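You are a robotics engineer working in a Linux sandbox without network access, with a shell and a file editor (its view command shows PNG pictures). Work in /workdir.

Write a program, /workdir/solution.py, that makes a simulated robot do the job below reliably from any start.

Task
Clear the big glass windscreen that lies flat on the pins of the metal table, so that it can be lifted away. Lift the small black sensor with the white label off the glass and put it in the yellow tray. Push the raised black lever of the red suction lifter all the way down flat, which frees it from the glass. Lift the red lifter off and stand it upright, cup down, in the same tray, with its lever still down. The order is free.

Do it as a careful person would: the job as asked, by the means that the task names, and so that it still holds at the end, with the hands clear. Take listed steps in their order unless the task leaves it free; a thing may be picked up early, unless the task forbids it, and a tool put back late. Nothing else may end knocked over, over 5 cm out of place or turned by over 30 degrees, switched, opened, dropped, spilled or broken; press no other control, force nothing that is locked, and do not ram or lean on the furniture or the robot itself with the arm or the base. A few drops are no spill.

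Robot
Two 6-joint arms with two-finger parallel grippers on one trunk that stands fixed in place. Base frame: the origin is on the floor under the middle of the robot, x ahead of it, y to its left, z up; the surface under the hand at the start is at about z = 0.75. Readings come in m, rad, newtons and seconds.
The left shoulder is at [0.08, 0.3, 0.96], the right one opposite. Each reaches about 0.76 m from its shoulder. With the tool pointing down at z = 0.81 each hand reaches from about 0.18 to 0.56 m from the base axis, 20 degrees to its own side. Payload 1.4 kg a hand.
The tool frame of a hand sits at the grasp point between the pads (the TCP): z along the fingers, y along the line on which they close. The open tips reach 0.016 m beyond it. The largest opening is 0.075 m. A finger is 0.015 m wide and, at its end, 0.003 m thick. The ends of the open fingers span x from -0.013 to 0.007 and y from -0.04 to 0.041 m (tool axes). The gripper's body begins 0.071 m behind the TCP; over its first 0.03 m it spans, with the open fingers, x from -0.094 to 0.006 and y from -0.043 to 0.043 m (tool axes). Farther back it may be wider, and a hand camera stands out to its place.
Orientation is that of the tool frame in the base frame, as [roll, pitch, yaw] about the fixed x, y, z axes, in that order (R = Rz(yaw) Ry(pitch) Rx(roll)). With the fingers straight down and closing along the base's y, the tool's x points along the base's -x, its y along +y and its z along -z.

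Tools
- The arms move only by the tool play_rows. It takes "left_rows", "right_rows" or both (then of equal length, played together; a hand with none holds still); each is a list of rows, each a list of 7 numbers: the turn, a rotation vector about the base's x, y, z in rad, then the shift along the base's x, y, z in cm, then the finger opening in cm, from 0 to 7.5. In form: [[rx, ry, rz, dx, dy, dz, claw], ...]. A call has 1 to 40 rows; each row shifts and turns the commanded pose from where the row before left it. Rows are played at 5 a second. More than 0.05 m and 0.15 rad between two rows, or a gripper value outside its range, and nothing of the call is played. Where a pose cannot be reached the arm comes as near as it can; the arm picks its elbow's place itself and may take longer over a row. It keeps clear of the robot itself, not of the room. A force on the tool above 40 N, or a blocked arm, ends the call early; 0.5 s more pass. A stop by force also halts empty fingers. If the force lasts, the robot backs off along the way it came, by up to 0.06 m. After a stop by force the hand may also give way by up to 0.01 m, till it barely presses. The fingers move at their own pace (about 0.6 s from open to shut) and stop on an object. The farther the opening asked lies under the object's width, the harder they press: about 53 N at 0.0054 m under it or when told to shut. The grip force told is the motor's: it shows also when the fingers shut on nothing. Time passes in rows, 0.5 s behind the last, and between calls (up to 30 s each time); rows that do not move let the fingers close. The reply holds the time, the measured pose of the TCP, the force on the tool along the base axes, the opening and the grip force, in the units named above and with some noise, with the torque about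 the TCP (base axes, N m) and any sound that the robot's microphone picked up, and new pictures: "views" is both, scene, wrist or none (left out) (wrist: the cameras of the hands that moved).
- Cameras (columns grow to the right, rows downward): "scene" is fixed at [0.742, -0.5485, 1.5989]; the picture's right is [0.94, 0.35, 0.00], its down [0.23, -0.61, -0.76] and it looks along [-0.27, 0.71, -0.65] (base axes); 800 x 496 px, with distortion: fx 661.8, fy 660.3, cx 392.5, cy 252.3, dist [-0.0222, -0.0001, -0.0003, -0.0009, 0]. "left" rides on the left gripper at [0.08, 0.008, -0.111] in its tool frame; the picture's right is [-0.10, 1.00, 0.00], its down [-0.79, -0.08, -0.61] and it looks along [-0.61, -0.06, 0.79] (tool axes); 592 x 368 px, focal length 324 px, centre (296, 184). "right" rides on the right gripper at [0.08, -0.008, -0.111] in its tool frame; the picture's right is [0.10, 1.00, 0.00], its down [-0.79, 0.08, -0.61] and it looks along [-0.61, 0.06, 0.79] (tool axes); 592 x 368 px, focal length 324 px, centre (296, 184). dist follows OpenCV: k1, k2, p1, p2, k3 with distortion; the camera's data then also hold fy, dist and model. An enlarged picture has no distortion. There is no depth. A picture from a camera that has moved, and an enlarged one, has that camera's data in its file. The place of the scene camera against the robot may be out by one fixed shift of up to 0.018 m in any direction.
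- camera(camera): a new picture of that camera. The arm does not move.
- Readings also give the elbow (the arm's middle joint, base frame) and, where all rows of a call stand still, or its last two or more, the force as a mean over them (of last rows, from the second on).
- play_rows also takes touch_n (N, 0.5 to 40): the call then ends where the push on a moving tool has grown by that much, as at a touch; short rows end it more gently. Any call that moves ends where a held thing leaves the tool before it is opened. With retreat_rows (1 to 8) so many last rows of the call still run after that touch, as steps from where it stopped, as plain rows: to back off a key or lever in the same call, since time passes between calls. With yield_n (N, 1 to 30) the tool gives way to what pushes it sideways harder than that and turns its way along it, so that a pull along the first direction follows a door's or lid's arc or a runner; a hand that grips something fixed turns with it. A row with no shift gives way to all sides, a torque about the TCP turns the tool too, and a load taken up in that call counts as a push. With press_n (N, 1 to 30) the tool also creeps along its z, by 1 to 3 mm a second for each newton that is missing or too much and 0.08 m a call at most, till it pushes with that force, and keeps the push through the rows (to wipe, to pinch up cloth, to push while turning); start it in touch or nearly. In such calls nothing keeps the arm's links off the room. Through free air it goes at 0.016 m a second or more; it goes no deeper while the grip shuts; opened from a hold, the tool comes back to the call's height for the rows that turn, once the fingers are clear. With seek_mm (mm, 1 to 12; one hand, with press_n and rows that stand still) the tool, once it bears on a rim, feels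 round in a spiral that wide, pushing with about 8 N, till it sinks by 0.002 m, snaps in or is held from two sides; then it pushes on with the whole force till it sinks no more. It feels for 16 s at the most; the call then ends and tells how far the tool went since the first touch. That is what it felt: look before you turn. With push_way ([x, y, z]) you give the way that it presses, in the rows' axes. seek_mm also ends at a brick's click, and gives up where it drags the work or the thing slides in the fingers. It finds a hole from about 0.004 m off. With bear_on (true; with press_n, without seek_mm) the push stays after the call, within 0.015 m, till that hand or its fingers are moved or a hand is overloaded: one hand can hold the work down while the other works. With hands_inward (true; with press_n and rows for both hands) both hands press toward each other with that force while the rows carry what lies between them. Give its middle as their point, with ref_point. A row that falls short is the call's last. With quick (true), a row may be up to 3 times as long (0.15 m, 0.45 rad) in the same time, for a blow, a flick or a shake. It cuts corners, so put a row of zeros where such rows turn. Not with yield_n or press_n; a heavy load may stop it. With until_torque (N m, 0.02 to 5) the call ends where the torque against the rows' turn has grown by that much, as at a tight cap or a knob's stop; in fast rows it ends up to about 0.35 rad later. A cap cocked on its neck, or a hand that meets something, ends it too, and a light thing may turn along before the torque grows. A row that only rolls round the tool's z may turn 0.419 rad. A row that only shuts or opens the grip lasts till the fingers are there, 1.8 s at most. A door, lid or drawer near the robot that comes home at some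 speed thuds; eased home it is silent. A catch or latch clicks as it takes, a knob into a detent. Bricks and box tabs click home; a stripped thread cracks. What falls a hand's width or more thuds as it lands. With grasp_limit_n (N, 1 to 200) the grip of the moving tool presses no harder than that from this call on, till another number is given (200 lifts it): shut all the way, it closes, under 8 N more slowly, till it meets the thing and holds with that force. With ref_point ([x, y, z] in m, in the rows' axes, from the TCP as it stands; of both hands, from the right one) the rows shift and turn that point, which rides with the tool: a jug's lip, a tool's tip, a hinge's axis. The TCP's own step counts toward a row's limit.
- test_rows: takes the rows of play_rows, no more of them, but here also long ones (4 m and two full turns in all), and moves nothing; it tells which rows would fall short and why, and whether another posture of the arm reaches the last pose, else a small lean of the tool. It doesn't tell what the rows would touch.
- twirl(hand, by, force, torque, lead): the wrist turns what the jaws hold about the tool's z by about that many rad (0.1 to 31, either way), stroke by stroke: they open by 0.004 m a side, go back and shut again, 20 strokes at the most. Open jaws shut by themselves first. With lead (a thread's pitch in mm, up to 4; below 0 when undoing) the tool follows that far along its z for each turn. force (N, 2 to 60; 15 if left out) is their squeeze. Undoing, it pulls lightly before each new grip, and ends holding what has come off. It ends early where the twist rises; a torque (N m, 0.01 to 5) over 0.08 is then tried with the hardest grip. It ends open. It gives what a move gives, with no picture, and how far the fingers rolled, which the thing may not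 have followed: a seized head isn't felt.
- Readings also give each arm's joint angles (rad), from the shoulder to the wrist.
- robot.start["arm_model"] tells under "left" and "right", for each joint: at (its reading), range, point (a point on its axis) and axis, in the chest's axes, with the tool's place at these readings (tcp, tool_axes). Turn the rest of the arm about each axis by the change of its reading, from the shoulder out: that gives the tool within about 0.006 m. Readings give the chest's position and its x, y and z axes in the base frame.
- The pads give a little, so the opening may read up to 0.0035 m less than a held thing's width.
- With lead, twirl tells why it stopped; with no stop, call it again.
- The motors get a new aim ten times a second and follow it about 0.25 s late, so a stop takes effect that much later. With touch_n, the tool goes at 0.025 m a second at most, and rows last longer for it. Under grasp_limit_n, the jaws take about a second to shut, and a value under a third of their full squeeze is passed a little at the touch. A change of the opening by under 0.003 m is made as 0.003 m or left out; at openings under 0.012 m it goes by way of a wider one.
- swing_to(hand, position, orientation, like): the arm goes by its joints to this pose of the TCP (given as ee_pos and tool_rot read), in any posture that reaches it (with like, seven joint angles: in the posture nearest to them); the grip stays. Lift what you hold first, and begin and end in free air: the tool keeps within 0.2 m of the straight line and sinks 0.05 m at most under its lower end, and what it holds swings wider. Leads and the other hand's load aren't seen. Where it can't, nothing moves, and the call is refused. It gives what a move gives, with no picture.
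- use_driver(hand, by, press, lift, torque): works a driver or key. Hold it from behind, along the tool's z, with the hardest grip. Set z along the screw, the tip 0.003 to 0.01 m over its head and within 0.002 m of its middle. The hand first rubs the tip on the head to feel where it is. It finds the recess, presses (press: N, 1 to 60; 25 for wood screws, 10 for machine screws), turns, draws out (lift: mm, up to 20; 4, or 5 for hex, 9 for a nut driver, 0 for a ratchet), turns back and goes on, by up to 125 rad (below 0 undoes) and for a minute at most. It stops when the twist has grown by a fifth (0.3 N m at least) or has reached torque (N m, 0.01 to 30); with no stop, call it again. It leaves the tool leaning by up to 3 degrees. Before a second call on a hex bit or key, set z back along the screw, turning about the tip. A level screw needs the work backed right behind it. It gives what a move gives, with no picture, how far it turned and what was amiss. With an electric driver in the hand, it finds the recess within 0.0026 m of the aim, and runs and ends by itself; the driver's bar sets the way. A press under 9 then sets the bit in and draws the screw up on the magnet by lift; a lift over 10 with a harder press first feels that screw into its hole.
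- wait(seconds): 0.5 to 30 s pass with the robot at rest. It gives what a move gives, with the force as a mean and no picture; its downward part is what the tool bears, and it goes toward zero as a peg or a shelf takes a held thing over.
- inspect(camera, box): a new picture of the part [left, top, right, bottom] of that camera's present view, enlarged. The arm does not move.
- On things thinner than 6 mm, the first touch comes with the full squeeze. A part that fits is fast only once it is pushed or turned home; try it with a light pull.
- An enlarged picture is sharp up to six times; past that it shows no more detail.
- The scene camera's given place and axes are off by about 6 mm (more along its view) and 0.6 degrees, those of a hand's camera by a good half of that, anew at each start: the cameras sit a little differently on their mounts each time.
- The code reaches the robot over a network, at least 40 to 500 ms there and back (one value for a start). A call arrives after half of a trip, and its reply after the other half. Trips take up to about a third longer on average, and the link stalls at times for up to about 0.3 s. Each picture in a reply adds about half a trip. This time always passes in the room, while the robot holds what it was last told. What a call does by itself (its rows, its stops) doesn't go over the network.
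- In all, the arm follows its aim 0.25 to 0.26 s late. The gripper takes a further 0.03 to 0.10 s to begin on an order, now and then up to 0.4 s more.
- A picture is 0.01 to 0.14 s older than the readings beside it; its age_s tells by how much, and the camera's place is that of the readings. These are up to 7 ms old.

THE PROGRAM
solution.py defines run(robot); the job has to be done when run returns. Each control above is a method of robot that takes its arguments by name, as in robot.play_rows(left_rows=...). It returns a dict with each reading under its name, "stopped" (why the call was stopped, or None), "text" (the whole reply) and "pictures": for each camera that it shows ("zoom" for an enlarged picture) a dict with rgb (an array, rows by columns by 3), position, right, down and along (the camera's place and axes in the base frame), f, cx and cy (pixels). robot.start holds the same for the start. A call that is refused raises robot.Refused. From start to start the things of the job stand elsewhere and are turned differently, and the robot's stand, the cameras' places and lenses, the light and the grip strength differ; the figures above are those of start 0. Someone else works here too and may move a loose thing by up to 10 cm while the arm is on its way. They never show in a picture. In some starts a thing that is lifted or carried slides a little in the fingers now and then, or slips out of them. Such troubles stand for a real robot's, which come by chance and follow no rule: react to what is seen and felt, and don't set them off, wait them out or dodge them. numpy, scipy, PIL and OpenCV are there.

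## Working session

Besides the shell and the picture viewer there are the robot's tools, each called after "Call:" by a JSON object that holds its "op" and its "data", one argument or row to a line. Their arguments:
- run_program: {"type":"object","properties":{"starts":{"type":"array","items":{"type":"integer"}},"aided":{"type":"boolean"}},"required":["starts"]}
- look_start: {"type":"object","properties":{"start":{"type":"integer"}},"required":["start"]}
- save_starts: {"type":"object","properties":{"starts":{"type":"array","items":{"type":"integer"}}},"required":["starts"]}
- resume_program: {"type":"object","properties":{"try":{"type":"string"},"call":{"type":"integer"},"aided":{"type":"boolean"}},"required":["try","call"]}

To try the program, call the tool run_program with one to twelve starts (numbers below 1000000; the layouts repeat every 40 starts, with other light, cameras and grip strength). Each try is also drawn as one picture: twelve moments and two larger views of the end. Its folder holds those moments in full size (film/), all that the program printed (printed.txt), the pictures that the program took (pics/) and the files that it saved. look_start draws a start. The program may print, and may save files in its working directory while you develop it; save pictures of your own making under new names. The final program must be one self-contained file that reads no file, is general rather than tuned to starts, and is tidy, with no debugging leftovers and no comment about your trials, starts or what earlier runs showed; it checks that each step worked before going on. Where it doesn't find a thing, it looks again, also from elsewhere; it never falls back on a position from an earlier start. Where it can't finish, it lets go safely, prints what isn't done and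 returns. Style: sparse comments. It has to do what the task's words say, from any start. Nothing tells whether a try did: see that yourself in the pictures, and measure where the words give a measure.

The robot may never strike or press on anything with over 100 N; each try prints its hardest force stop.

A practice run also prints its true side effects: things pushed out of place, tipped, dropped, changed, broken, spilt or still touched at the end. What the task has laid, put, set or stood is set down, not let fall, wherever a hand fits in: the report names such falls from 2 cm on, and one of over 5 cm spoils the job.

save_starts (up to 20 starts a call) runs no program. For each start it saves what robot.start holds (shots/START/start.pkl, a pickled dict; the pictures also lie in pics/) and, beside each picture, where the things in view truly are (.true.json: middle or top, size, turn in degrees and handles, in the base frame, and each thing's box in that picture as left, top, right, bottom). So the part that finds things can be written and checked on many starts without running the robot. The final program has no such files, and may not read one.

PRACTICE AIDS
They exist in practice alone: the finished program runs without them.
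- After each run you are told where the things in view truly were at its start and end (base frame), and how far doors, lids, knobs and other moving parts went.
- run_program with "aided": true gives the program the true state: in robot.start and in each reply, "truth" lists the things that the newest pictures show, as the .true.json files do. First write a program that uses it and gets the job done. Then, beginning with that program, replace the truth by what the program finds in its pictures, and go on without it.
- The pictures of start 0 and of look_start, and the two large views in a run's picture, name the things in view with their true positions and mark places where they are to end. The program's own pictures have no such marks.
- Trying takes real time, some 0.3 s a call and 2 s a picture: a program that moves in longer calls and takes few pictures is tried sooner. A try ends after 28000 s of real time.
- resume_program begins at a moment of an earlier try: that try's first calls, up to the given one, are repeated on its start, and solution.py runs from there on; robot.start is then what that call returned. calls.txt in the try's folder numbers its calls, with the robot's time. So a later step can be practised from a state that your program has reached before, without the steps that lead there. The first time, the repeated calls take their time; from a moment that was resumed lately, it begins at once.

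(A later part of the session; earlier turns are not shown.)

Call:
{"op": "run_program", "data": {
  "starts": [226,227,228,229,230,231,232,233,234,235,236,237]
}}

```text
start 226: the program ran to its end; ended at 370 s after 145 calls; force stops 0; side effects: none; picture: runs/041_start226/film.png
truly, at the start (base frame, m): rain sensor middle [0.712, -0.084, 0.982], turned 7.0 degrees; kit tray top [0.336, 0.139, 0.754], turned 160.0 degrees; red lifter lever middle [0.604, 0.106, 1.014], turned to 51.9 degrees (shut 0.0, open 52.0); suction lifter middle [0.62, 0.106, 1.005], turned -90.0 degrees; near stop roller middle [0.494, -0.19, 0.901], turned to 0.0 degrees (shut 0.0, open 360.0); kit tray middle [0.336, 0.139, 0.767], turned 160.0 degrees; far stop roller middle [0.494, -0.56, 0.901], turned to 0.0 degrees (shut 0.0, open 360.0)
truly, at the end (base frame, m): rain sensor middle [0.398, 0.092, 0.765], turned -20.0 degrees; kit tray top [0.338, 0.139, 0.754], turned 160.0 degrees; red lifter lever middle [0.296, 0.142, 0.791], turned to -0.0 degrees (shut 0.0, open 52.0); suction lifter middle [0.323, 0.148, 0.802], turned -77.0 degrees; far stop roller middle [0.494, -0.56, 0.901], turned to 0.0 degrees (shut 0.0, open 360.0)
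truly, parts that move: red lifter lever turns from 0 (shut) to 52 (open) degrees: 51.9 at the start, -0 to 51.9 on the way, -0 at the end; near stop roller turns from 0 (shut) to 360 (open) degrees: 0 at the start, 0 to 0 on the way, 0 at the end; far stop roller turns from 0 (shut) to 360 (open) degrees: 0 at the start, 0 to 0 on the way, 0 at the end
Done.

start 227: the program ran to its end; ended at 434 s after 174 calls; force stops 0; side effects: none; picture: runs/041_start227/film.png
truly, at the start (base frame, m): rain sensor middle [0.767, 0.001, 0.98], turned -5.0 degrees; kit tray top [0.355, 0.179, 0.754], turned -115.0 degrees; red lifter lever middle [0.654, 0.156, 1.014], turned to 51.9 degrees (shut 0.0, open 52.0); suction lifter middle [0.67, 0.156, 1.005], turned -90.0 degrees; kit tray middle [0.355, 0.179, 0.767], turned -115.0 degrees; near stop roller middle [0.544, -0.14, 0.901], turned to 0.0 degrees (shut 0.0, open 360.0); far stop roller middle [0.544, -0.51, 0.901], turned to 0.0 degrees (shut 0.0, open 360.0)
truly, at the end (base frame, m): rain sensor middle [0.3, 0.136, 0.765], turned 46.0 degrees; kit tray top [0.356, 0.182, 0.754], turned -115.0 degrees; red lifter lever middle [0.355, 0.183, 0.791], turned to -0.0 degrees (shut 0.0, open 52.0); suction lifter middle [0.366, 0.208, 0.802], turned -25.0 degrees; far stop roller middle [0.544, -0.51, 0.901], turned to 0.0 degrees (shut 0.0, open 360.0)
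truly, parts that move: red lifter lever turns from 0 (shut) to 52 (open) degrees: 51.9 at the start, 0 to 51.9 on the way, -0 at the end; near stop roller turns from 0 (shut) to 360 (open) degrees: 0 at the start, 0 to 0 on the way, 0 at the end; far stop roller turns from 0 (shut) to 360 (open) degrees: 0 at the start, 0 to 0 on the way, 0 at the end; glass feeler slides from 0 (shut) to 25 (open) mm: 10.8 at the start, 10.8 to 10.8 on the way, 10.8 at the end
Done.

start 228: the program ran to its end; ended at 316 s after 135 calls; force stops 0; side effects: none; picture: runs/041_start228/film.png
truly, at the start (base frame, m): rain sensor middle [0.676, -0.063, 0.983], turned -114.0 degrees; kit tray top [0.463, 0.106, 0.754], turned -130.0 degrees; red lifter lever middle [0.654, 0.156, 1.014], turned to 51.9 degrees (shut 0.0, open 52.0); suction lifter middle [0.67, 0.156, 1.005], turned -90.0 degrees; near stop roller middle [0.544, -0.14, 0.901], turned to 0.0 degrees (shut 0.0, open 360.0); kit tray middle [0.463, 0.106, 0.767], turned -130.0 degrees; far stop roller middle [0.544, -0.51, 0.901], turned to 0.0 degrees (shut 0.0, open 360.0); glass feeler middle [0.79, 0.47, 0.88], slid to 0.0108 (shut 0.0, open 0.025)
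truly, at the end (base frame, m): rain sensor middle [0.402, 0.081, 0.765], turned -156.0 degrees; kit tray top [0.465, 0.106, 0.754], turned -131.0 degrees; red lifter lever middle [0.463, 0.127, 0.791], turned to -0.0 degrees (shut 0.0, open 52.0); suction lifter middle [0.489, 0.12, 0.802], turned -104.0 degrees
truly, parts that move: red lifter lever turns from 0 (shut) to 52 (open) degrees: 51.9 at the start, -0 to 51.9 on the way, -0 at the end; near stop roller turns from 0 (shut) to 360 (open) degrees: 0 at the start, 0 to 0 on the way, 0 at the end; far stop roller turns from 0 (shut) to 360 (open) degrees: 0 at the start, 0 to 0 on the way, 0 at the end; glass feeler slides from 0 (shut) to 25 (open) mm: 10.8 at the start, 10.8 to 10.8 on the way, 10.8 at the end
Done.

start 229: the program ran to its end; ended at 316 s after 129 calls; force stops 0; side effects: none; picture: runs/041_start229/film.png
truly, at the start (base frame, m): rain sensor middle [0.656, -0.175, 0.982], turned 103.0 degrees; kit tray top [0.333, 0.074, 0.754], turned -82.0 degrees; red lifter lever middle [0.604, 0.006, 1.014], turned to 51.9 degrees (shut 0.0, open 52.0); suction lifter middle [0.62, 0.006, 1.005], turned -90.0 degrees; near stop roller middle [0.494, -0.29, 0.901], turned to 0.0 degrees (shut 0.0, open 360.0); kit tray middle [0.333, 0.074, 0.767], turned -82.0 degrees; glass feeler middle [0.74, 0.32, 0.88], slid to 0.0108 (shut 0.0, open 0.025)
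truly, at the end (base frame, m): rain sensor middle [0.366, 0.142, 0.765], turned 166.0 degrees; kit tray top [0.336, 0.075, 0.754], turned -81.0 degrees; red lifter lever middle [0.312, 0.04, 0.791], turned to -0.0 degrees (shut 0.0, open 52.0); suction lifter middle [0.339, 0.045, 0.802], turned -78.0 degrees; near stop roller middle [0.494, -0.29, 0.901], turned to 0.0 degrees (shut 0.0, open 360.0)
truly, parts that move: red lifter lever turns from 0 (shut) to 52 (open) degrees: 51.9 at the start, 0 to 52 on the way, -0 at the end; near stop roller turns from 0 (shut) to 360 (open) degrees: 0 at the start, 0 to 0 on the way, 0 at the end; glass feeler slides from 0 (shut) to 25 (open) mm: 10.8 at the start, 10.8 to 10.8 on the way, 10.8 at the end
Done.

start 230: the program ran to its end; ended at 284 s after 143 calls; force stops 0; side effects: none; picture: runs/041_start230/film.png
truly, at the start (base frame, m): rain sensor middle [0.666, -0.147, 0.983], turned -44.0 degrees; kit tray top [0.336, -0.026, 0.754], turned 41.0 degrees; red lifter lever middle [0.654, 0.056, 1.014], turned to 51.9 degrees (shut 0.0, open 52.0); suction lifter middle [0.67, 0.056, 1.005], turned -90.0 degrees; near stop roller middle [0.544, -0.24, 0.901], turned to 0.0 degrees (shut 0.0, open 360.0); kit tray middle [0.336, -0.026, 0.767], turned 41.0 degrees; far stop roller middle [0.544, -0.61, 0.901], turned to 0.0 degrees (shut 0.0, open 360.0)
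truly, at the end (base frame, m): rain sensor middle [0.405, -0.008, 0.765], turned 18.0 degrees; kit tray top [0.338, -0.027, 0.754], turned 41.0 degrees; red lifter lever middle [0.306, -0.026, 0.791], turned to -0.0 degrees (shut 0.0, open 52.0); suction lifter middle [0.324, -0.046, 0.802], turned -139.0 degrees; far stop roller middle [0.544, -0.61, 0.901], turned to 0.0 degrees (shut 0.0, open 360.0)
truly, parts that move: red lifter lever turns from 0 (shut) to 52 (open) degrees: 51.9 at the start, -0 to 51.9 on the way, -0 at the end; near stop roller turns from 0 (shut) to 360 (open) degrees: 0 at the start, 0 to 0 on the way, 0 at the end; far stop roller turns from 0 (shut) to 360 (open) degrees: 0 at the start, 0 to 0 on the way, 0 at the end; glass feeler slides from 0 (shut) to 25 (open) mm: 10.8 at the start, 10.8 to 10.8 on the way, 10.8 at the end
Done.

start 231: the program ran to its end; ended at 324 s after 145 calls; force stops 0; side effects: none; picture: runs/041_start231/film.png
truly, at the start (base frame, m): rain sensor middle [0.674, -0.157, 0.983], turned -120.0 degrees; kit tray top [0.286, -0.042, 0.754], turned -90.0 degrees; red lifter lever middle [0.554, 0.056, 1.014], turned to 51.9 degrees (shut 0.0, open 52.0); suction lifter middle [0.57, 0.056, 1.005], turned -90.0 degrees; near stop roller middle [0.444, -0.24, 0.901], turned to 0.0 degrees (shut 0.0, open 360.0); kit tray middle [0.286, -0.042, 0.767], turned -90.0 degrees; far stop roller middle [0.444, -0.61, 0.901], turned to 0.0 degrees (shut 0.0, open 360.0); glass feeler middle [0.69, 0.37, 0.88], slid to 0.0108 (shut 0.0, open 0.025)
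truly, at the end (base frame, m): rain sensor middle [0.258, 0.025, 0.765], turned -76.0 degrees; kit tray top [0.286, -0.042, 0.754], turned -90.0 degrees; red lifter lever middle [0.269, -0.07, 0.791], turned to -0.0 degrees (shut 0.0, open 52.0); suction lifter middle [0.295, -0.064, 0.802], turned -76.0 degrees; far stop roller middle [0.444, -0.61, 0.901], turned to 0.0 degrees (shut 0.0, open 360.0); near stop roller middle [0.444, -0.24, 0.901], turned to 0.0 degrees (shut 0.0, open 360.0)
truly, parts that move: red lifter lever turns from 0 (shut) to 52 (open) degrees: 51.9 at the start, -0 to 51.9 on the way, -0 at the end; near stop roller turns from 0 (shut) to 360 (open) degrees: 0 at the start, 0 to 0 on the way, 0 at the end; far stop roller turns from 0 (shut) to 360 (open) degrees: 0 at the start, 0 to 0 on the way, 0 at the end; glass feeler slides from 0 (shut) to 25 (open) mm: 10.8 at the start, 10.8 to 10.8 on the way, 10.8 at the end
Done.

start 232: the program ran to its end; ended at 278 s after 127 calls; force stops 0; side effects: none; picture: runs/041_start232/film.png
truly, at the start (base frame, m): rain sensor middle [0.606, -0.171, 0.984], turned 57.0 degrees; kit tray top [0.44, 0.043, 0.754], turned -98.0 degrees; red lifter lever middle [0.604, 0.056, 1.014], turned to 51.9 degrees (shut 0.0, open 52.0); suction lifter middle [0.62, 0.056, 1.005], turned -90.0 degrees; near stop roller middle [0.494, -0.24, 0.901], turned to 0.0 degrees (shut 0.0, open 360.0); kit tray middle [0.44, 0.043, 0.767], turned -98.0 degrees; glass feeler middle [0.74, 0.37, 0.88], slid to 0.0108 (shut 0.0, open 0.025)
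truly, at the end (base frame, m): rain sensor middle [0.417, 0.109, 0.765], turned 106.0 degrees; kit tray top [0.442, 0.041, 0.754], turned -98.0 degrees; red lifter lever middle [0.425, 0.028, 0.791], turned to -0.0 degrees (shut 0.0, open 52.0); suction lifter middle [0.45, 0.018, 0.802], turned -112.0 degrees
truly, parts that move: red lifter lever turns from 0 (shut) to 52 (open) degrees: 51.9 at the start, -0 to 51.9 on the way, -0 at the end; near stop roller turns from 0 (shut) to 360 (open) degrees: 0 at the start, 0 to 0 on the way, 0 at the end; glass feeler slides from 0 (shut) to 25 (open) mm: 10.8 at the start, 10.8 to 10.8 on the way, 10.8 at the end; far stop roller turns from 0 (shut) to 360 (open) degrees: 0 at the start, 0 to 0 on the way, 0 at the end
Done.

start 233: the simulator could not run this start; take another

start 234: the program ran to its end; ended at 484 s after 181 calls; force stops 0; side effects: none; picture: runs/041_start234/film.png
truly, at the start (base frame, m): rain sensor middle [0.774, 0.028, 0.978], turned 74.0 degrees; kit tray top [0.366, 0.103, 0.754], turned -9.0 degrees; red lifter lever middle [0.654, 0.156, 1.014], turned to 51.9 degrees (shut 0.0, open 52.0); suction lifter middle [0.67, 0.156, 1.005], turned -90.0 degrees; near stop roller middle [0.544, -0.14, 0.901], turned to 0.0 degrees (shut 0.0, open 360.0); kit tray middle [0.366, 0.103, 0.767], turned -9.0 degrees; far stop roller middle [0.544, -0.51, 0.901], turned to 0.0 degrees (shut 0.0, open 360.0); glass feeler middle [0.79, 0.47, 0.88], slid to 0.0108 (shut 0.0, open 0.025)
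truly, at the end (base frame, m): rain sensor middle [0.437, 0.123, 0.765], turned 17.0 degrees; kit tray top [0.37, 0.102, 0.754], turned -9.0 degrees; red lifter lever middle [0.321, 0.099, 0.791], turned to -0.0 degrees (shut 0.0, open 52.0); suction lifter middle [0.348, 0.1, 0.802], turned -90.0 degrees
truly, parts that move: red lifter lever turns from 0 (shut) to 52 (open) degrees: 51.9 at the start, -0 to 51.9 on the way, -0 at the end; near stop roller turns from 0 (shut) to 360 (open) degrees: 0 at the start, 0 to 0 on the way, 0 at the end; far stop roller turns from 0 (shut) to 360 (open) degrees: 0 at the start, 0 to 0 on the way, 0 at the end; glass feeler slides from 0 (shut) to 25 (open) mm: 10.8 at the start, 10.8 to 10.8 on the way, 10.8 at the end
Setback: the sensor did not follow the finger.
Done.

start 235: the program ran to its end; ended at 630 s after 213 calls; force stops 0; side effects: none; picture: runs/041_start235/film.png
truly, at the start (base frame, m): rain sensor middle [0.582, -0.355, 0.985], turned 36.0 degrees; kit tray top [0.532, 0.124, 0.754], turned -117.0 degrees; red lifter lever middle [0.715, -0.14, 1.014], turned to 51.9 degrees (shut 0.0, open 52.0); suction lifter middle [0.725, -0.152, 1.005], turned -135.0 degrees; far stop roller middle [0.165, -0.533, 0.901], turned to 0.0 degrees (shut 0.0, open 360.0); near stop roller middle [0.427, -0.272, 0.901], turned to 0.0 degrees (shut 0.0, open 360.0); kit tray middle [0.532, 0.124, 0.767], turned -117.0 degrees
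truly, at the end (base frame, m): rain sensor middle [0.481, 0.074, 0.765], turned 71.0 degrees; kit tray top [0.531, 0.123, 0.754], turned -116.0 degrees; red lifter lever middle [0.524, 0.144, 0.791], turned to -0.0 degrees (shut 0.0, open 52.0); suction lifter middle [0.55, 0.151, 0.802], turned -74.0 degrees; far stop roller middle [0.165, -0.533, 0.901], turned to 0.0 degrees (shut 0.0, open 360.0); near stop roller middle [0.427, -0.272, 0.901], turned to 0.0 degrees (shut 0.0, open 360.0); black-edged windscreen middle [0.695, -0.687, 0.937], turned 135.0 degrees
truly, parts that move: red lifter lever turns from 0 (shut) to 52 (open) degrees: 51.9 at the start, -0 to 51.9 on the way, -0 at the end; far stop roller turns from 0 (shut) to 360 (open) degrees: 0 at the start, 0 to 0 on the way, 0 at the end; near stop roller turns from 0 (shut) to 360 (open) degrees: 0 at the start, 0 to 0 on the way, 0 at the end; glass feeler slides from 0 (shut) to 25 (open) mm: 10.8 at the start, 10.8 to 10.8 on the way, 10.8 at the end
Setback: the tray is nowhere to be seen.
Setback: the tray is nowhere to be seen.
Done.

start 236: the program ran to its end; ended at 329 s after 134 calls; force stops 0; side effects: none; picture: runs/041_start236/film.png
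truly, at the start (base frame, m): rain sensor middle [0.613, -0.157, 0.983], turned -59.0 degrees; kit tray top [0.3, 0.102, 0.754], turned 78.0 degrees; red lifter lever middle [0.554, 0.056, 1.014], turned to 51.9 degrees (shut 0.0, open 52.0); suction lifter middle [0.57, 0.056, 1.005], turned -90.0 degrees; near stop roller middle [0.444, -0.24, 0.901], turned to 0.0 degrees (shut 0.0, open 360.0); kit tray middle [0.3, 0.102, 0.767], turned 78.0 degrees; glass feeler middle [0.69, 0.37, 0.88], slid to 0.0108 (shut 0.0, open 0.025)
truly, at the end (base frame, m): rain sensor middle [0.251, 0.055, 0.765], turned 52.0 degrees; kit tray top [0.301, 0.102, 0.754], turned 78.0 degrees; red lifter lever middle [0.291, 0.121, 0.791], turned to -0.0 degrees (shut 0.0, open 52.0); suction lifter middle [0.316, 0.131, 0.802], turned -68.0 degrees; near stop roller middle [0.444, -0.24, 0.901], turned to 0.0 degrees (shut 0.0, open 360.0)
truly, parts that move: red lifter lever turns from 0 (shut) to 52 (open) degrees: 51.9 at the start, 0 to 51.9 on the way, -0 at the end; near stop roller turns from 0 (shut) to 360 (open) degrees: 0 at the start, 0 to 0 on the way, 0 at the end; glass feeler slides from 0 (shut) to 25 (open) mm: 10.8 at the start, 10.8 to 10.8 on the way, 10.8 at the end; far stop roller turns from 0 (shut) to 360 (open) degrees: 0 at the start, 0 to 0 on the way, 0 at the end
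Done.

start 237: the program ran to its end; ended at 279 s after 124 calls; force stops 0; side effects: none; picture: runs/041_start237/film.png
truly, at the start (base frame, m): rain sensor middle [0.672, 0.003, 0.98], turned -128.0 degrees; kit tray top [0.323, 0.126, 0.754], turned 168.0 degrees; red lifter lever middle [0.654, 0.156, 1.014], turned to 51.9 degrees (shut 0.0, open 52.0); suction lifter middle [0.67, 0.156, 1.005], turned -90.0 degrees; near stop roller middle [0.544, -0.14, 0.901], turned to 0.0 degrees (shut 0.0, open 360.0); kit tray middle [0.323, 0.126, 0.767], turned 168.0 degrees; far stop roller middle [0.544, -0.51, 0.901], turned to 0.0 degrees (shut 0.0, open 360.0); glass feeler middle [0.79, 0.47, 0.88], slid to 0.0108 (shut 0.0, open 0.025)
truly, at the end (base frame, m): rain sensor middle [0.396, 0.144, 0.765], turned -168.0 degrees; kit tray top [0.327, 0.126, 0.754], turned 168.0 degrees; red lifter lever middle [0.276, 0.123, 0.791], turned to -0.0 degrees (shut 0.0, open 52.0); suction lifter middle [0.303, 0.125, 0.802], turned -86.0 degrees; far stop roller middle [0.544, -0.51, 0.901], turned to 0.0 degrees (shut 0.0, open 360.0)
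truly, parts that move: red lifter lever turns from 0 (shut) to 52 (open) degrees: 51.9 at the start, -0 to 51.9 on the way, -0 at the end; near stop roller turns from 0 (shut) to 360 (open) degrees: 0 at the start, 0 to 0 on the way, 0 at the end; far stop roller turns from 0 (shut) to 360 (open) degrees: 0 at the start, 0 to 0 on the way, 0 at the end; glass feeler slides from 0 (shut) to 25 (open) mm: 10.8 at the start, 10.8 to 10.8 on the way, 10.8 at the end
Done.
```

```bash
cd /workdir && sed -n 1000,1360p solution.py
```

```text
    edge = turn(Z, heading(hold @ turn(Y, -np.pi / 2))) @ shift(x=np.copysign(half, angle))
    return edge @ turn(Y, angle) @ inverse(edge)


class Planner:
    """Finds tool poses and ways that are in reach and clear. A hold is the tool's pose in a thing's frame."""

    def __init__(self, belief, arms):
        self.belief, self.arms = belief, arms
        self.lever = LEVER_RAISED
        self.random = np.random.default_rng(0)

    def obstacles(self, ignore=()):
        belief, ignore = self.belief, [*ignore, *(arm.held for arm in self.arms)]
        if 'station' not in belief.anchor:
            return [block(np.eye(4), (0.2, 2), (-2, 2), (0, 1.0))]
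        blocks = fixture_blocks(belief.station())
        for name, shape in dict(tray=tray_blocks, sensor=sensor_blocks, lifter=lifter_blocks).items():
            if name in belief.anchor and name not in ignore:
                blocks += shape(belief.pose(name))
        if 'lifter' not in ignore and 'lever' not in ignore:
            blocks += lever_blocks(belief.pose('lifter'), self.lever)
        return blocks

    def clearance(self, arm, q, claw, cargo=None, ignore=(), shun=(), working=False):
        """The arm's least gap. At work, the fingertips and the cargo (name, hold) may come closer than the rest."""
        frames = self.belief.frames(arm.side, q, arm.load)
        spheres = hand_spheres(claw, self.belief.camera(arm.side))
        foremost = spheres[:, Z] > -0.025
        ends, body = spheres_at(frames[-1], spheres[foremost]), spheres_at(frames[-1], spheres[~foremost])
        if cargo:
            ends = np.concatenate([ends, spheres_at(raised(frames[-1], 0.007 * working) @ inverse(cargo[1]),
                                                    CARGO[cargo[0]])], -2)
        links = np.concatenate([spheres_at(frames[k], spheres) for k, spheres in LINK_SPHERES.items()], -2)
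        room = self.obstacles([*ignore, cargo and cargo[0]]) + list(shun)
        other = next(arm_blocks(forward(idle.base, PARKED[idle.side])) for idle in self.arms if idle is not arm)
        robot = other + trunk_blocks() + [post(arm.base, 0, 0, 0.055, (-0.12, 0.05))]
        return np.min([gap(room + robot, ends) * (3 if working else 1), gap(room + robot, body),
                       gap(room + other, links)], 0)

    def choose(self, arm, stages, cost, claw, elbow=0.3, **options):
        """The cheapest of the candidates, and its number; stages[k][i] is the k-th tool pose of candidate i."""
        stages, usable = np.array(stages), np.flatnonzero(np.isfinite(cost))
        q = arm.solve(stages[:, usable])
        cost = cost[usable] + strain(slack(q).min(0), 0.03, 0.25) + strain(q[..., 2].min(0), elbow, elbow + 0.5)
        order, best, number = np.argsort(cost), Plan(), None
        for first in range(0, min(len(order), 1200), 40):
            batch = order[first:first + 40]
            if cost[batch[0]] >= best.cost:
                break
            gaps = self.clearance(arm, q[:, batch], claw, working=True, **options).min(0)
            total = cost[batch] + strain(gaps, 0.008, 0.025)
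            if total.min() < best.cost:
                number = usable[batch[total.argmin()]]
                best = Plan(total.min(), arm, stages[:, number], claw=claw)
        return best, number

    # ------------------------------------------------------------ ways and views

    def upright(self, arm, q):
        if arm.held != 'lifter':
            return np.full(q.shape[:-1], True)
        return tilt(arm.tool(q) @ inverse(arm.hold)) < 28 * DEG

    def route(self, arm, goal, margin):
        """Joint angles that lead to the goal: the shortest clear chain through random raised poses."""
        ends, n = np.array([arm.goal, goal]), 150
        end_gaps = self.clearance(arm, ends, *arm.state())

        def clear(q):
            away = np.linalg.norm(position(arm.tool(q))[:, None] - position(arm.tool(ends)), axis=-1)
            needed = np.minimum(margin, (end_gaps - 0.003 + 0.2 * away).min(1))
            elbow = np.minimum(ELBOW_UNDER_WAY, (ends[:, 2] - 0.01 + 0.3 * np.abs(q[:, None] - ends).max(-1)).min(1))
            return (self.clearance(arm, q, *arm.state()) > needed) & (q[:, 2] > elbow) & self.upright(arm, q)

        T = arm.tool(ends[0] + np.clip(self.random.uniform(-0.5, 1.5, (n, 1)), 0, 1) * (ends[1] - ends[0]))
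        inward = (position(arm.base) - position(T)) * [1, 1, 0] * self.random.uniform(0, 0.6, (n, 1))
        offset = inward + self.random.uniform([-0.07, -0.07, 0], [0.07, 0.07, 0.4], (n, 3))
        vias = arm.solve(shift(*(offset * self.random.random((n, 1))).T) @ T)
        nods = self.random.uniform([-0.2, -0.6, -0.1, -0.2, -0.2, -0.3], [0.2, -0.2, 0.5, 0.2, 0.2, 0.3], (n // 3, 6))
        vias = np.vstack([vias[vias[:, 2] > 0], np.resize(ends, nods.shape) + nods * self.random.random((n // 3, 1))])
        vias = np.clip(vias, JOINT_LOW + 0.05, JOINT_HIGH - 0.05)
        nodes = np.vstack([ends, vias[clear(vias)]])
        crowding = 0.05 + 4 * np.maximum(0, margin + 0.03 - self.clearance(arm, nodes, *arm.state()))
        lengths = np.linalg.norm((nodes[:, None] - nodes) * LEVERS, axis=-1) + crowding + crowding[:, None]
        checked = set()
        for _ in range(200):
            onward, chain = dijkstra(lengths, indices=1, return_predecessors=True)[1], [0]
            while onward[chain[-1]] >= 0:
                chain.append(onward[chain[-1]])
            if chain[-1] != 1:
                break
            legs = {(i, j): np.linspace(nodes[i], nodes[j], 3 + int(np.abs(nodes[i] - nodes[j]).sum() / 0.08))
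                    for i, j in zip(chain, chain[1:])}
            blocked = {leg: q[~free] for leg, q in legs.items() if leg not in checked and not (free := clear(q)).all()}
            checked.update(legs)
            if not blocked:
                return np.vstack(list(legs.values()))
            for (i, j), q in blocked.items():
                lengths += 0.05 * (passing(nodes * LEVERS, q[len(q) // 2] * LEVERS) < 0.04)
                lengths[i, j] = lengths[j, i] = np.inf
        if margin > 0.015:
            return self.route(arm, goal, 0.7 * margin)
        raise Setback(f'the {arm.side} arm finds no clear way')

    def showing(self, arm, q, marks):
        """The share of the marks that the hand's camera shows, clear of the picture's rim, fingers and cargo."""
        free = cv2.distanceTransform(np.pad(arm.unhidden()[1:-1, 1:-1], 1).astype(np.uint8), cv2.DIST_L2, 3)
        camera = arm.tool(q) @ self.belief.camera(arm.side)
        return arm.lens.sample(np.minimum(free / 20, 1), apply(inverse(camera), marks)).mean(1)

    def viewpoint(self, arm, marks, name, near, margin, tried=()):
        """Joint angles, not far from `near`, at which the hand's camera has a close and steep view of the marks."""
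        spread = np.array([0.3, 0.45, 0.55, 0.7, 0.5, 0.9])
        q = near + self.random.normal(size=(20000, 6)) * spread * self.random.uniform(0.3, 1.5, (20000, 1))
        q = q[(slack(q) > 0.08) & (q[:, 2] > ELBOW_UNDER_WAY + 0.2 * bool(arm.held))]
        q = np.vstack([arm.goal, q[self.upright(arm, q)]])
        eyes = position(arm.tool(q) @ self.belief.camera(arm.side))
        distance = np.linalg.norm(eyes - marks.mean(0), axis=1)
        steepness = (eyes[:, Z] - marks[:, Z].mean()) / distance
        cost = (3 * strain(self.showing(arm, q, marks), 0.3, 1) + strain(steepness, 0.35, 0.8)
                + 4 * distance + 0.2 * np.linalg.norm((q - near) / spread, axis=1))
        for eye in tried:
            cost += 2 * (np.linalg.norm(eyes - eye, axis=1) < 0.08)
        best = np.argsort(cost)[:600]
        openings = [arm.state()] if arm.held else [(0, None), (OPEN, None)]
        best = best[np.min([self.clearance(arm, q[best], *state) for state in openings], 0) > margin][:60]
        rays = marks + np.linspace(0.05, 0.95, 40)[:, None, None, None] * (eyes[best, None] - marks)
        hidden = (distances(self.obstacles([name]), rays) < 0.004).any(0).mean(1)
        cost = cost[best] + 4 * hidden
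        if not np.isfinite(cost).any():
            raise NoView(f'the {arm.side} arm finds no view of the {name}')
        return q[best[cost.argmin()]]

    # ------------------------------------------------------------ the tray

    def tray_overhung(self):
        return apply(self.belief.pose('tray'), TRAY.marks)[:, X].min() < SHELF_EDGE - 0.03

    def tray_pull(self, arm):
        """A fingertip inside the far wall. Stages: over the tray, in it, drawn out, back from the wall, over it."""
        tray = self.belief.pose('tray')
        quarter = round(-heading(tray) / (np.pi / 2))
        wall = tray @ turn(Z, quarter * np.pi / 2) @ shift(x=TRAY_HALF[quarter % 2] - TRAY_WALL - 0.003, z=0.018)
        swerve, lean, roll = grid(np.arange(-30, 31, 10) * DEG, np.arange(10, 41, 5) * DEG, (-np.pi / 2, np.pi / 2))
        points = [(-0.02, 0.05), (-0.02, 0), (TRAY_PULL, 0), (TRAY_PULL - 0.015, 0), (TRAY_PULL - 0.015, 0.05)]
        stages = [wall @ placed(pointing(swerve, lean, roll), (x, 0, z), TIP) for x, z in points]
        return self.choose(arm, stages, np.abs(swerve) + np.abs(lean - 20 * DEG), 0, ignore=['tray'])[0]

    # ------------------------------------------------------------ the sensor

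    def sensor_grasps(self, arm, S):
        return [self.sensor_grasp(arm, S, faces, leans)
                for faces in ((0, 2), (1, 3)) for leans in np.split(GRASP_LEANS, 3)]

    def sensor_grasp(self, arm, S, faces=range(4), leans=GRASP_LEANS):
        """Stages: before the sensor, round it, lifted."""
        face, skew, lean, inset = grid(faces, np.array([-20, -13, -6, 0, 6, 13, 20]) * DEG, leans, (0, 0.005, 0.01))
        length, width = SENSOR_HALF[face % 2], SENSOR_HALF[1 - face % 2]
        facing = turn(Z, face * np.pi / 2)
        hold = placed(pointing(0, lean), np.c_[-inset, 0 * lean, 0.0105 + 0.004 * np.sin(lean)], PINCH)
        G = S @ facing @ turn(Z, skew) @ hold
        cost = (strain(length - inset - width * np.tan(np.abs(skew)), 0.007, 0.023)
                + strain(-np.abs(skew), -25 * DEG, 0) + 2 * strain(-lean, -72 * DEG, -30 * DEG))
        plan, i = self.choose(arm, [raised(G, 0.03) @ shift(z=-0.02), G, raised(G, 0.04)], cost, OPEN)
        return plan if i is None else plan._replace(hold=facing[i] @ hold[i])

    def drag_ends(self, arm, S):
        """Nearer places on the glass as (cost, length of the way, pose), the best first."""
        belief = self.belief
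        swerve, length = grid(np.array([-30, -15, 0, 15, 30]) * DEG, (0.04, 0.07, 0.1, 0.13, 0.16))
        way = bearing(S, arm.base) + swerve
        paths = position(S) + np.linspace(0.6, 1, 4)[:, None, None] * (length * [np.cos(way), np.sin(way), 0 * way]).T
        free = apply(inverse(belief.station()), paths[-1])[:, X] > GLASS_EDGE + 0.045
        if belief.support('lifter') == 'glass':
            free &= np.linalg.norm((paths - position(belief.pose('lifter')))[..., :2], axis=-1).min(0) > 0.115
        ends = []
        for k in np.flatnonzero(free):
            E = belief.resting(SENSOR, 'glass', *paths[-1, k, :2], heading(S))
            ends.append((min(self.sensor_grasp(arm, E).cost, 7) + 3 * length[k] + abs(swerve[k]), length[k], E))
        return sorted(ends, key=lambda end: end[0])

    def sensor_drag(self, arm, S):
        """Draws a far sensor into reach, with a finger hooked over its far edge or else laid flat on its top."""
        outward, ends = bearing(arm.base, S) + np.array([-22, -14, -7, 0, 7, 14, 22]) * DEG, self.drag_ends(arm, S)

        azimuth, lean, roll, over = grid(outward, np.r_[48:68:4, 67:77:1.5] * DEG,
                                         np.array([-95, -88, -80, -70, 70, 80, 88, 95]) * DEG, (0.008, 0.011))
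        touch = sensor_reach(azimuth - heading(S)) + over, 0.002 - over * np.tan(80 * DEG - lean)
        leans = lean + 6 * DEG, lean, np.minimum(lean, 68 * DEG), np.minimum(lean, 62 * DEG)
        cost = strain(-lean, -80 * DEG, -50 * DEG) + strain(over, 0.005, 0.011)
        plans = [self.stroke(arm, S, E, 0, azimuth, leans, roll, touch, cost + later) for later, _, E in ends[:4]]

        azimuth, lean, roll, inside = grid(outward, np.array([76, 78, 80, 82, 84, 86]) * DEG, np.array([-88, 88]) * DEG,
                                           np.arange(0.009, 0.037, 0.002))
        touch = inside - sensor_reach(azimuth - heading(S)), 0.005 + 0 * lean
        leans = lean + 3 * DEG, lean, np.minimum(lean, 82 * DEG), np.minimum(lean, 80 * DEG)
        cost = 3 + 2 * strain(inside, 0.008, 0.03) + strain(-np.abs(lean - 78 * DEG), -9 * DEG, 0)
        for later, _, E in [end for end in ends if end[1] < 0.08][:4]:
            plans += [self.stroke(arm, S, E, claw, azimuth, leans, roll, touch, cost + min(later, ends[0][0] + 1))
                      for claw in (0.026, 0.04)]
        return cheapest(plans)

    def stroke(self, arm, S, E, claw, azimuth, leans, roll, touch, cost):
        """The lower fingertip touches at (out, up) from the top's middle. Stages: over it, on it, half way, there."""
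        offset = np.c_[touch[0] * np.cos(azimuth), touch[0] * np.sin(azimuth), touch[1]]
        tip = TIP - np.outer(np.sign(roll), (0, claw / 2, 0))
        stages = [placed(pointing(azimuth, lean, roll), position(P @ shift(z=SENSOR_HEIGHT)) + offset, tip)
                  for P, lean in zip([raised(S, 0.025), *line(S, E, 3)], leans)]
        shun = [post(self.belief.pose('lifter'), 0, 0, 0.075, (0, 0.115))] * (self.belief.support('lifter') == 'glass')
        return self.choose(arm, stages, cost, claw, ELBOW_AT_WORK - 0.02, ignore=['sensor'], shun=shun)[0]

    def sensor_spots(self, arm, hold, cup_costs):
        """The sensor goes down clear of the walls and then into a corner, leaving the cup one of CUP_CORNERS."""
        tray = self.belief.pose('tray') @ shift(z=TRAY_FLOOR)
        sx, sy, gx, gy, quarter, askew, tip = grid(
            (-1, 1), (-1, 1), (0.002, 0.006, 0.011, 0.016), (0.003, 0.01, 0.016, 0.023, 0.035),
            np.arange(4) * np.pi / 2, np.array([-25, -12, 0, 12, 25]) * DEG, SENSOR_TIPS)
        turned = turn(Z, quarter + askew)
        reach = TRAY_HALF - TRAY_WALL - np.abs(turned[:, :2, :2]) @ SENSOR_HALF
        S = shift(sx * (reach[:, X] - gx), sy * (reach[:, Y] - gy)) @ turned
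        cups = CUP_CORNERS
        if self.belief.support('lifter') == 'tray':
            cups = position(inverse(tray) @ self.belief.pose('lifter'))[None, :2]
        room = distances(sensor_blocks(np.eye(4)), apply(inverse(S), np.c_[cups, np.zeros(len(cups))])) - CUP_RADIUS
        cost = (cup_costs + 3 * strain(room, 0.003, 0.02)).min(1) + strain(-np.abs(tip), -35 * DEG, 0)
        under_shelf = position(tray @ S)[:, X] < SHELF_EDGE + 0.04
        aside = -np.c_[sx, sy] * np.maximum(np.where(under_shelf, 0.035, 0.012)[:, None] - np.c_[gx, gy], 0)
        return self.setting(arm, 'sensor', hold, tray @ S, tip, cost, aside @ tray[:3, :2].T)

    def tray_middle(self, arm):
        yaw, tip = grid(np.arange(0, 360, 10) * DEG, SENSOR_TIPS)
        S = self.belief.pose('tray') @ shift(z=TRAY_FLOOR) @ turn(Z, yaw)
        return self.setting(arm, 'sensor', arm.hold, S, tip, strain(-np.abs(tip), -35 * DEG, 0))

    def table_spots(self, arm):
        """Sets the cargo down on the free table, if possible where the other arm reaches it too."""
        other = next(idle for idle in self.arms if idle is not arm)
        most, room = (30 * DEG, 0.06) if arm.held == 'sensor' else (16 * DEG, 0.09)
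        x, y, yaw, tip = grid(np.arange(0.23, 0.55, 0.03), np.arange(-0.32, 0.33, 0.04), np.arange(0, 360, 20) * DEG,
                              (0, most / 2, most))
        S = shift(x, y, TABLE_TOP) @ turn(Z, yaw)
        across = position(inverse(self.belief.station()) @ S)[:, X]
        cost = (strain(across - TABLE_EDGE, room, room + 0.04) + strain(GLASS_EDGE - across, room, room + 0.04)
                + strain(-tip, -1.2 * most, 0)
                + 5 * np.maximum(0, np.linalg.norm(position(S) - position(other.base), axis=1) - 0.4))
        if 'tray' in self.belief.anchor:
            tray = block(self.belief.pose('tray'), *np.outer(TRAY_HALF, (-1, 1)), (-1, 1))
            cost += strain(distances([tray], position(S)), room, room + 0.04)
        return self.setting(arm, arm.held, arm.hold, S, tip, cost)

    def setting(self, arm, name, hold, rests, tip, cost, aside=np.zeros(3)):
        """Stages: over the place, just above it, set down, drawn back."""
        if name == 'sensor':
            across = np.abs(hold[:2, Y])
            half, claw, elbow = SENSOR_HALF @ across[::-1], 2 * SENSOR_HALF @ across + 0.011, 0.3
        else:
            half, claw, elbow = CUP_RADIUS, BAR_CLAW, 0.55
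        T = rests @ tipped(hold, half, tip)
        if name == 'sensor':
            middle = shift(z=SENSOR_HEIGHT / 2)
            T = shift(*(position(rests @ middle) - position(T @ middle)).T[:2]) @ T
        T = T @ hold
        low, clear = shift(*aside.T) @ raised(T, 0.012), raised(T, 0.05) if name == 'sensor' else T @ shift(z=-0.045)
        return self.choose(arm, [raised(low, 0.043), low, T, clear], cost, claw, elbow, cargo=(name, hold))[0]

    # ------------------------------------------------------------ the lifter

    def lever_push(self, arm):
        """Stages: over the lever, along its arc, drawn back."""
        swerve, lean, roll = grid(np.arange(-64, 65, 8) * DEG, np.arange(41, 70, 4) * DEG,
                                  np.array([-90, -70, 70, 90]) * DEG)
        arc = position(shift(z=PIVOT_HEIGHT) @ turn(Y, LEVER_ARC) @ shift(-LEVER_PRESS, 0, 0.003))
        points = [(-0.032, 0, 0.108), *arc, (-0.08, 0, 0.09)]
        stages = [self.belief.pose('lifter') @ placed(pointing(swerve, lean, roll), point, TIP) for point in points]
        cost = strain(-np.abs(swerve), -65 * DEG, -10 * DEG) + strain(-np.abs(lean - 53 * DEG), -20 * DEG, 0)
        return self.choose(arm, stages, cost, 0, ignore=['lever'])[0]

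    def bar_grasps(self, arm, ignore=()):
        """One for each lean and roll. Stages: before the bar, round it, lifted."""
        (skew, along), plans = grid(np.arange(-54, 55, 6) * DEG, (-0.016, -0.008, 0, 0.008, 0.016)), []
        for lean, roll in zip(*grid(np.array([0, 15, 30, 40, 48, 55, 62, 70]) * DEG, (-np.pi / 2, np.pi / 2))):
            hold = placed(pointing(0, lean, roll) @ turn(Y, skew), position(shift(0, along, BAR_HEIGHT)), BAR_GRIP)
            G = self.belief.pose('lifter') @ hold
            cost = 2 * strain(-np.abs(skew), -55 * DEG, 0) + strain(-np.abs(along), -0.02, 0)
            plan, i = self.choose(arm, [G @ shift(z=-0.05), G, raised(G, 0.045)], cost, BAR_CLAW, 0.5, ignore=ignore)
            plans += [] if i is None else [plan._replace(hold=hold[i])]
        return plans

    def cup_places(self):
        """Places in the tray, and the room that the cup has round it there."""
        belief = self.belief
        places = np.transpose(grid(np.arange(-11, 12) * 0.003, np.arange(-4, 5) * 0.003))
        room = (TRAY_HALF - TRAY_WALL - np.abs(places)).min(1)
        middles = apply(belief.pose('tray'), np.c_[places, 0 * room + TRAY_FLOOR])
        return places, np.minimum(room, distances(sensor_blocks(belief.pose('sensor')), middles)) - CUP_RADIUS

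    def lifter_spots(self, arm, hold, corner=None):
        """Beside the sensor if that is in the tray already, else at one of CUP_CORNERS."""
        sensor_follows = corner is None and self.belief.support('sensor') != 'tray'
        if corner is None and not sensor_follows:
            places, room = self.cup_places()
        else:
            places = CUP_CORNERS if sensor_follows else corner[None]
            room = (TRAY_HALF - TRAY_WALL - np.abs(places)).min(1) - CUP_RADIUS
        k, yaw, tip = grid(np.argsort(-room)[:24], np.arange(0, 360, 8) * DEG, np.array([0, 8, 16]) * DEG)
        cost = 4 * strain(room[k], 0.003, 0.017) + 1.5 * strain(-tip, -18 * DEG, 0)
        rests = shift(*places[k].T, TRAY_FLOOR) @ turn(Z, yaw)
        if sensor_follows:
            lever_end = position(rests @ shift(x=-LEVER_LENGTH))[:, :2]
            cost += 2 * strain(np.linalg.norm(lever_end + np.sign(places[k]) * SENSOR_CORNER, axis=1), 0.03, 0.07)
        return self.setting(arm, 'lifter', hold, self.belief.pose('tray') @ rests, tip, cost)


# ---------------------------------------------------------------- the job

DRAG_PRESS, WRIST_GIVE, WRIST_YIELD = 3.5, 11 * DEG, 1.6 * DEG
REGRASP, PATIENCE = 5, 10
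THINGS = dict(lifter=LIFTER, tray=TRAY, sensor=SENSOR)
REGIONS = dict(glass=[(0.68, 0.1), (0.68, -0.14), (0.52, -0.4), (0.4, -0.58)],
               table=[(0.38, 0.05), (0.36, -0.15), (0.36, 0.26), (0.22, -0.3)])


class Job:
    def __init__(self, robot):
        self.robot, self.belief = robot, Belief(robot.start)
        self.arms = [Arm(robot, side, self.belief) for side in SIDES]
        self.planner = Planner(self.belief, self.arms)
        self.seen = {side: set() for side in SIDES}
        self.setbacks, self.lost = Counter(), set()
        self.slip, self.fumbles, self.pulled = 1.0, 0, False
        self.troubles = Setback, robot.Refused, ValueError

    # ------------------------------------------------------------ moving

    def margin(self, arm):
        return (0.06, 0.045, 0.035 if arm.load else 0.025)[min(2, len(self.seen[arm.side]))]

    def park(self, arm):
        if np.abs(arm.goal - PARKED[arm.side]).max() > 0.05:
            arm.trim *= 0
            arm.follow(self.planner.route(arm, PARKED[arm.side], self.margin(arm)))

    def travel(self, arm, q):
        self.park(next(idle for idle in self.arms if idle is not arm))
        if not arm.held:
            arm.trim *= 0
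        arm.follow(self.planner.route(arm, q, self.margin(arm)), pace=0.025 if arm.held else 0.035, rest=2)

    def approach(self, plan, thing):
        """Goes to the plan's first stage, has a last look, and returns the stages fitted to what it shows."""
        arm, stages = plan.arm, plan.stages
        relative = inverse(self.belief.pose(thing.name)) @ stages @ inverse(arm.hold)
        if not arm.held and arm.claw != plan.claw:
            arm.grip(plan.claw)
        self.travel(arm, arm.reach(stages[0]))
        bound_for_table = arm.held and not self.belief.over_tray(stages[1] @ inverse(arm.hold))
        confirmed = self.glance(arm, thing) or self.survey(thing) or bound_for_table
        if not confirmed:
            try:
                self.look(arm, thing, arm.goal)
```

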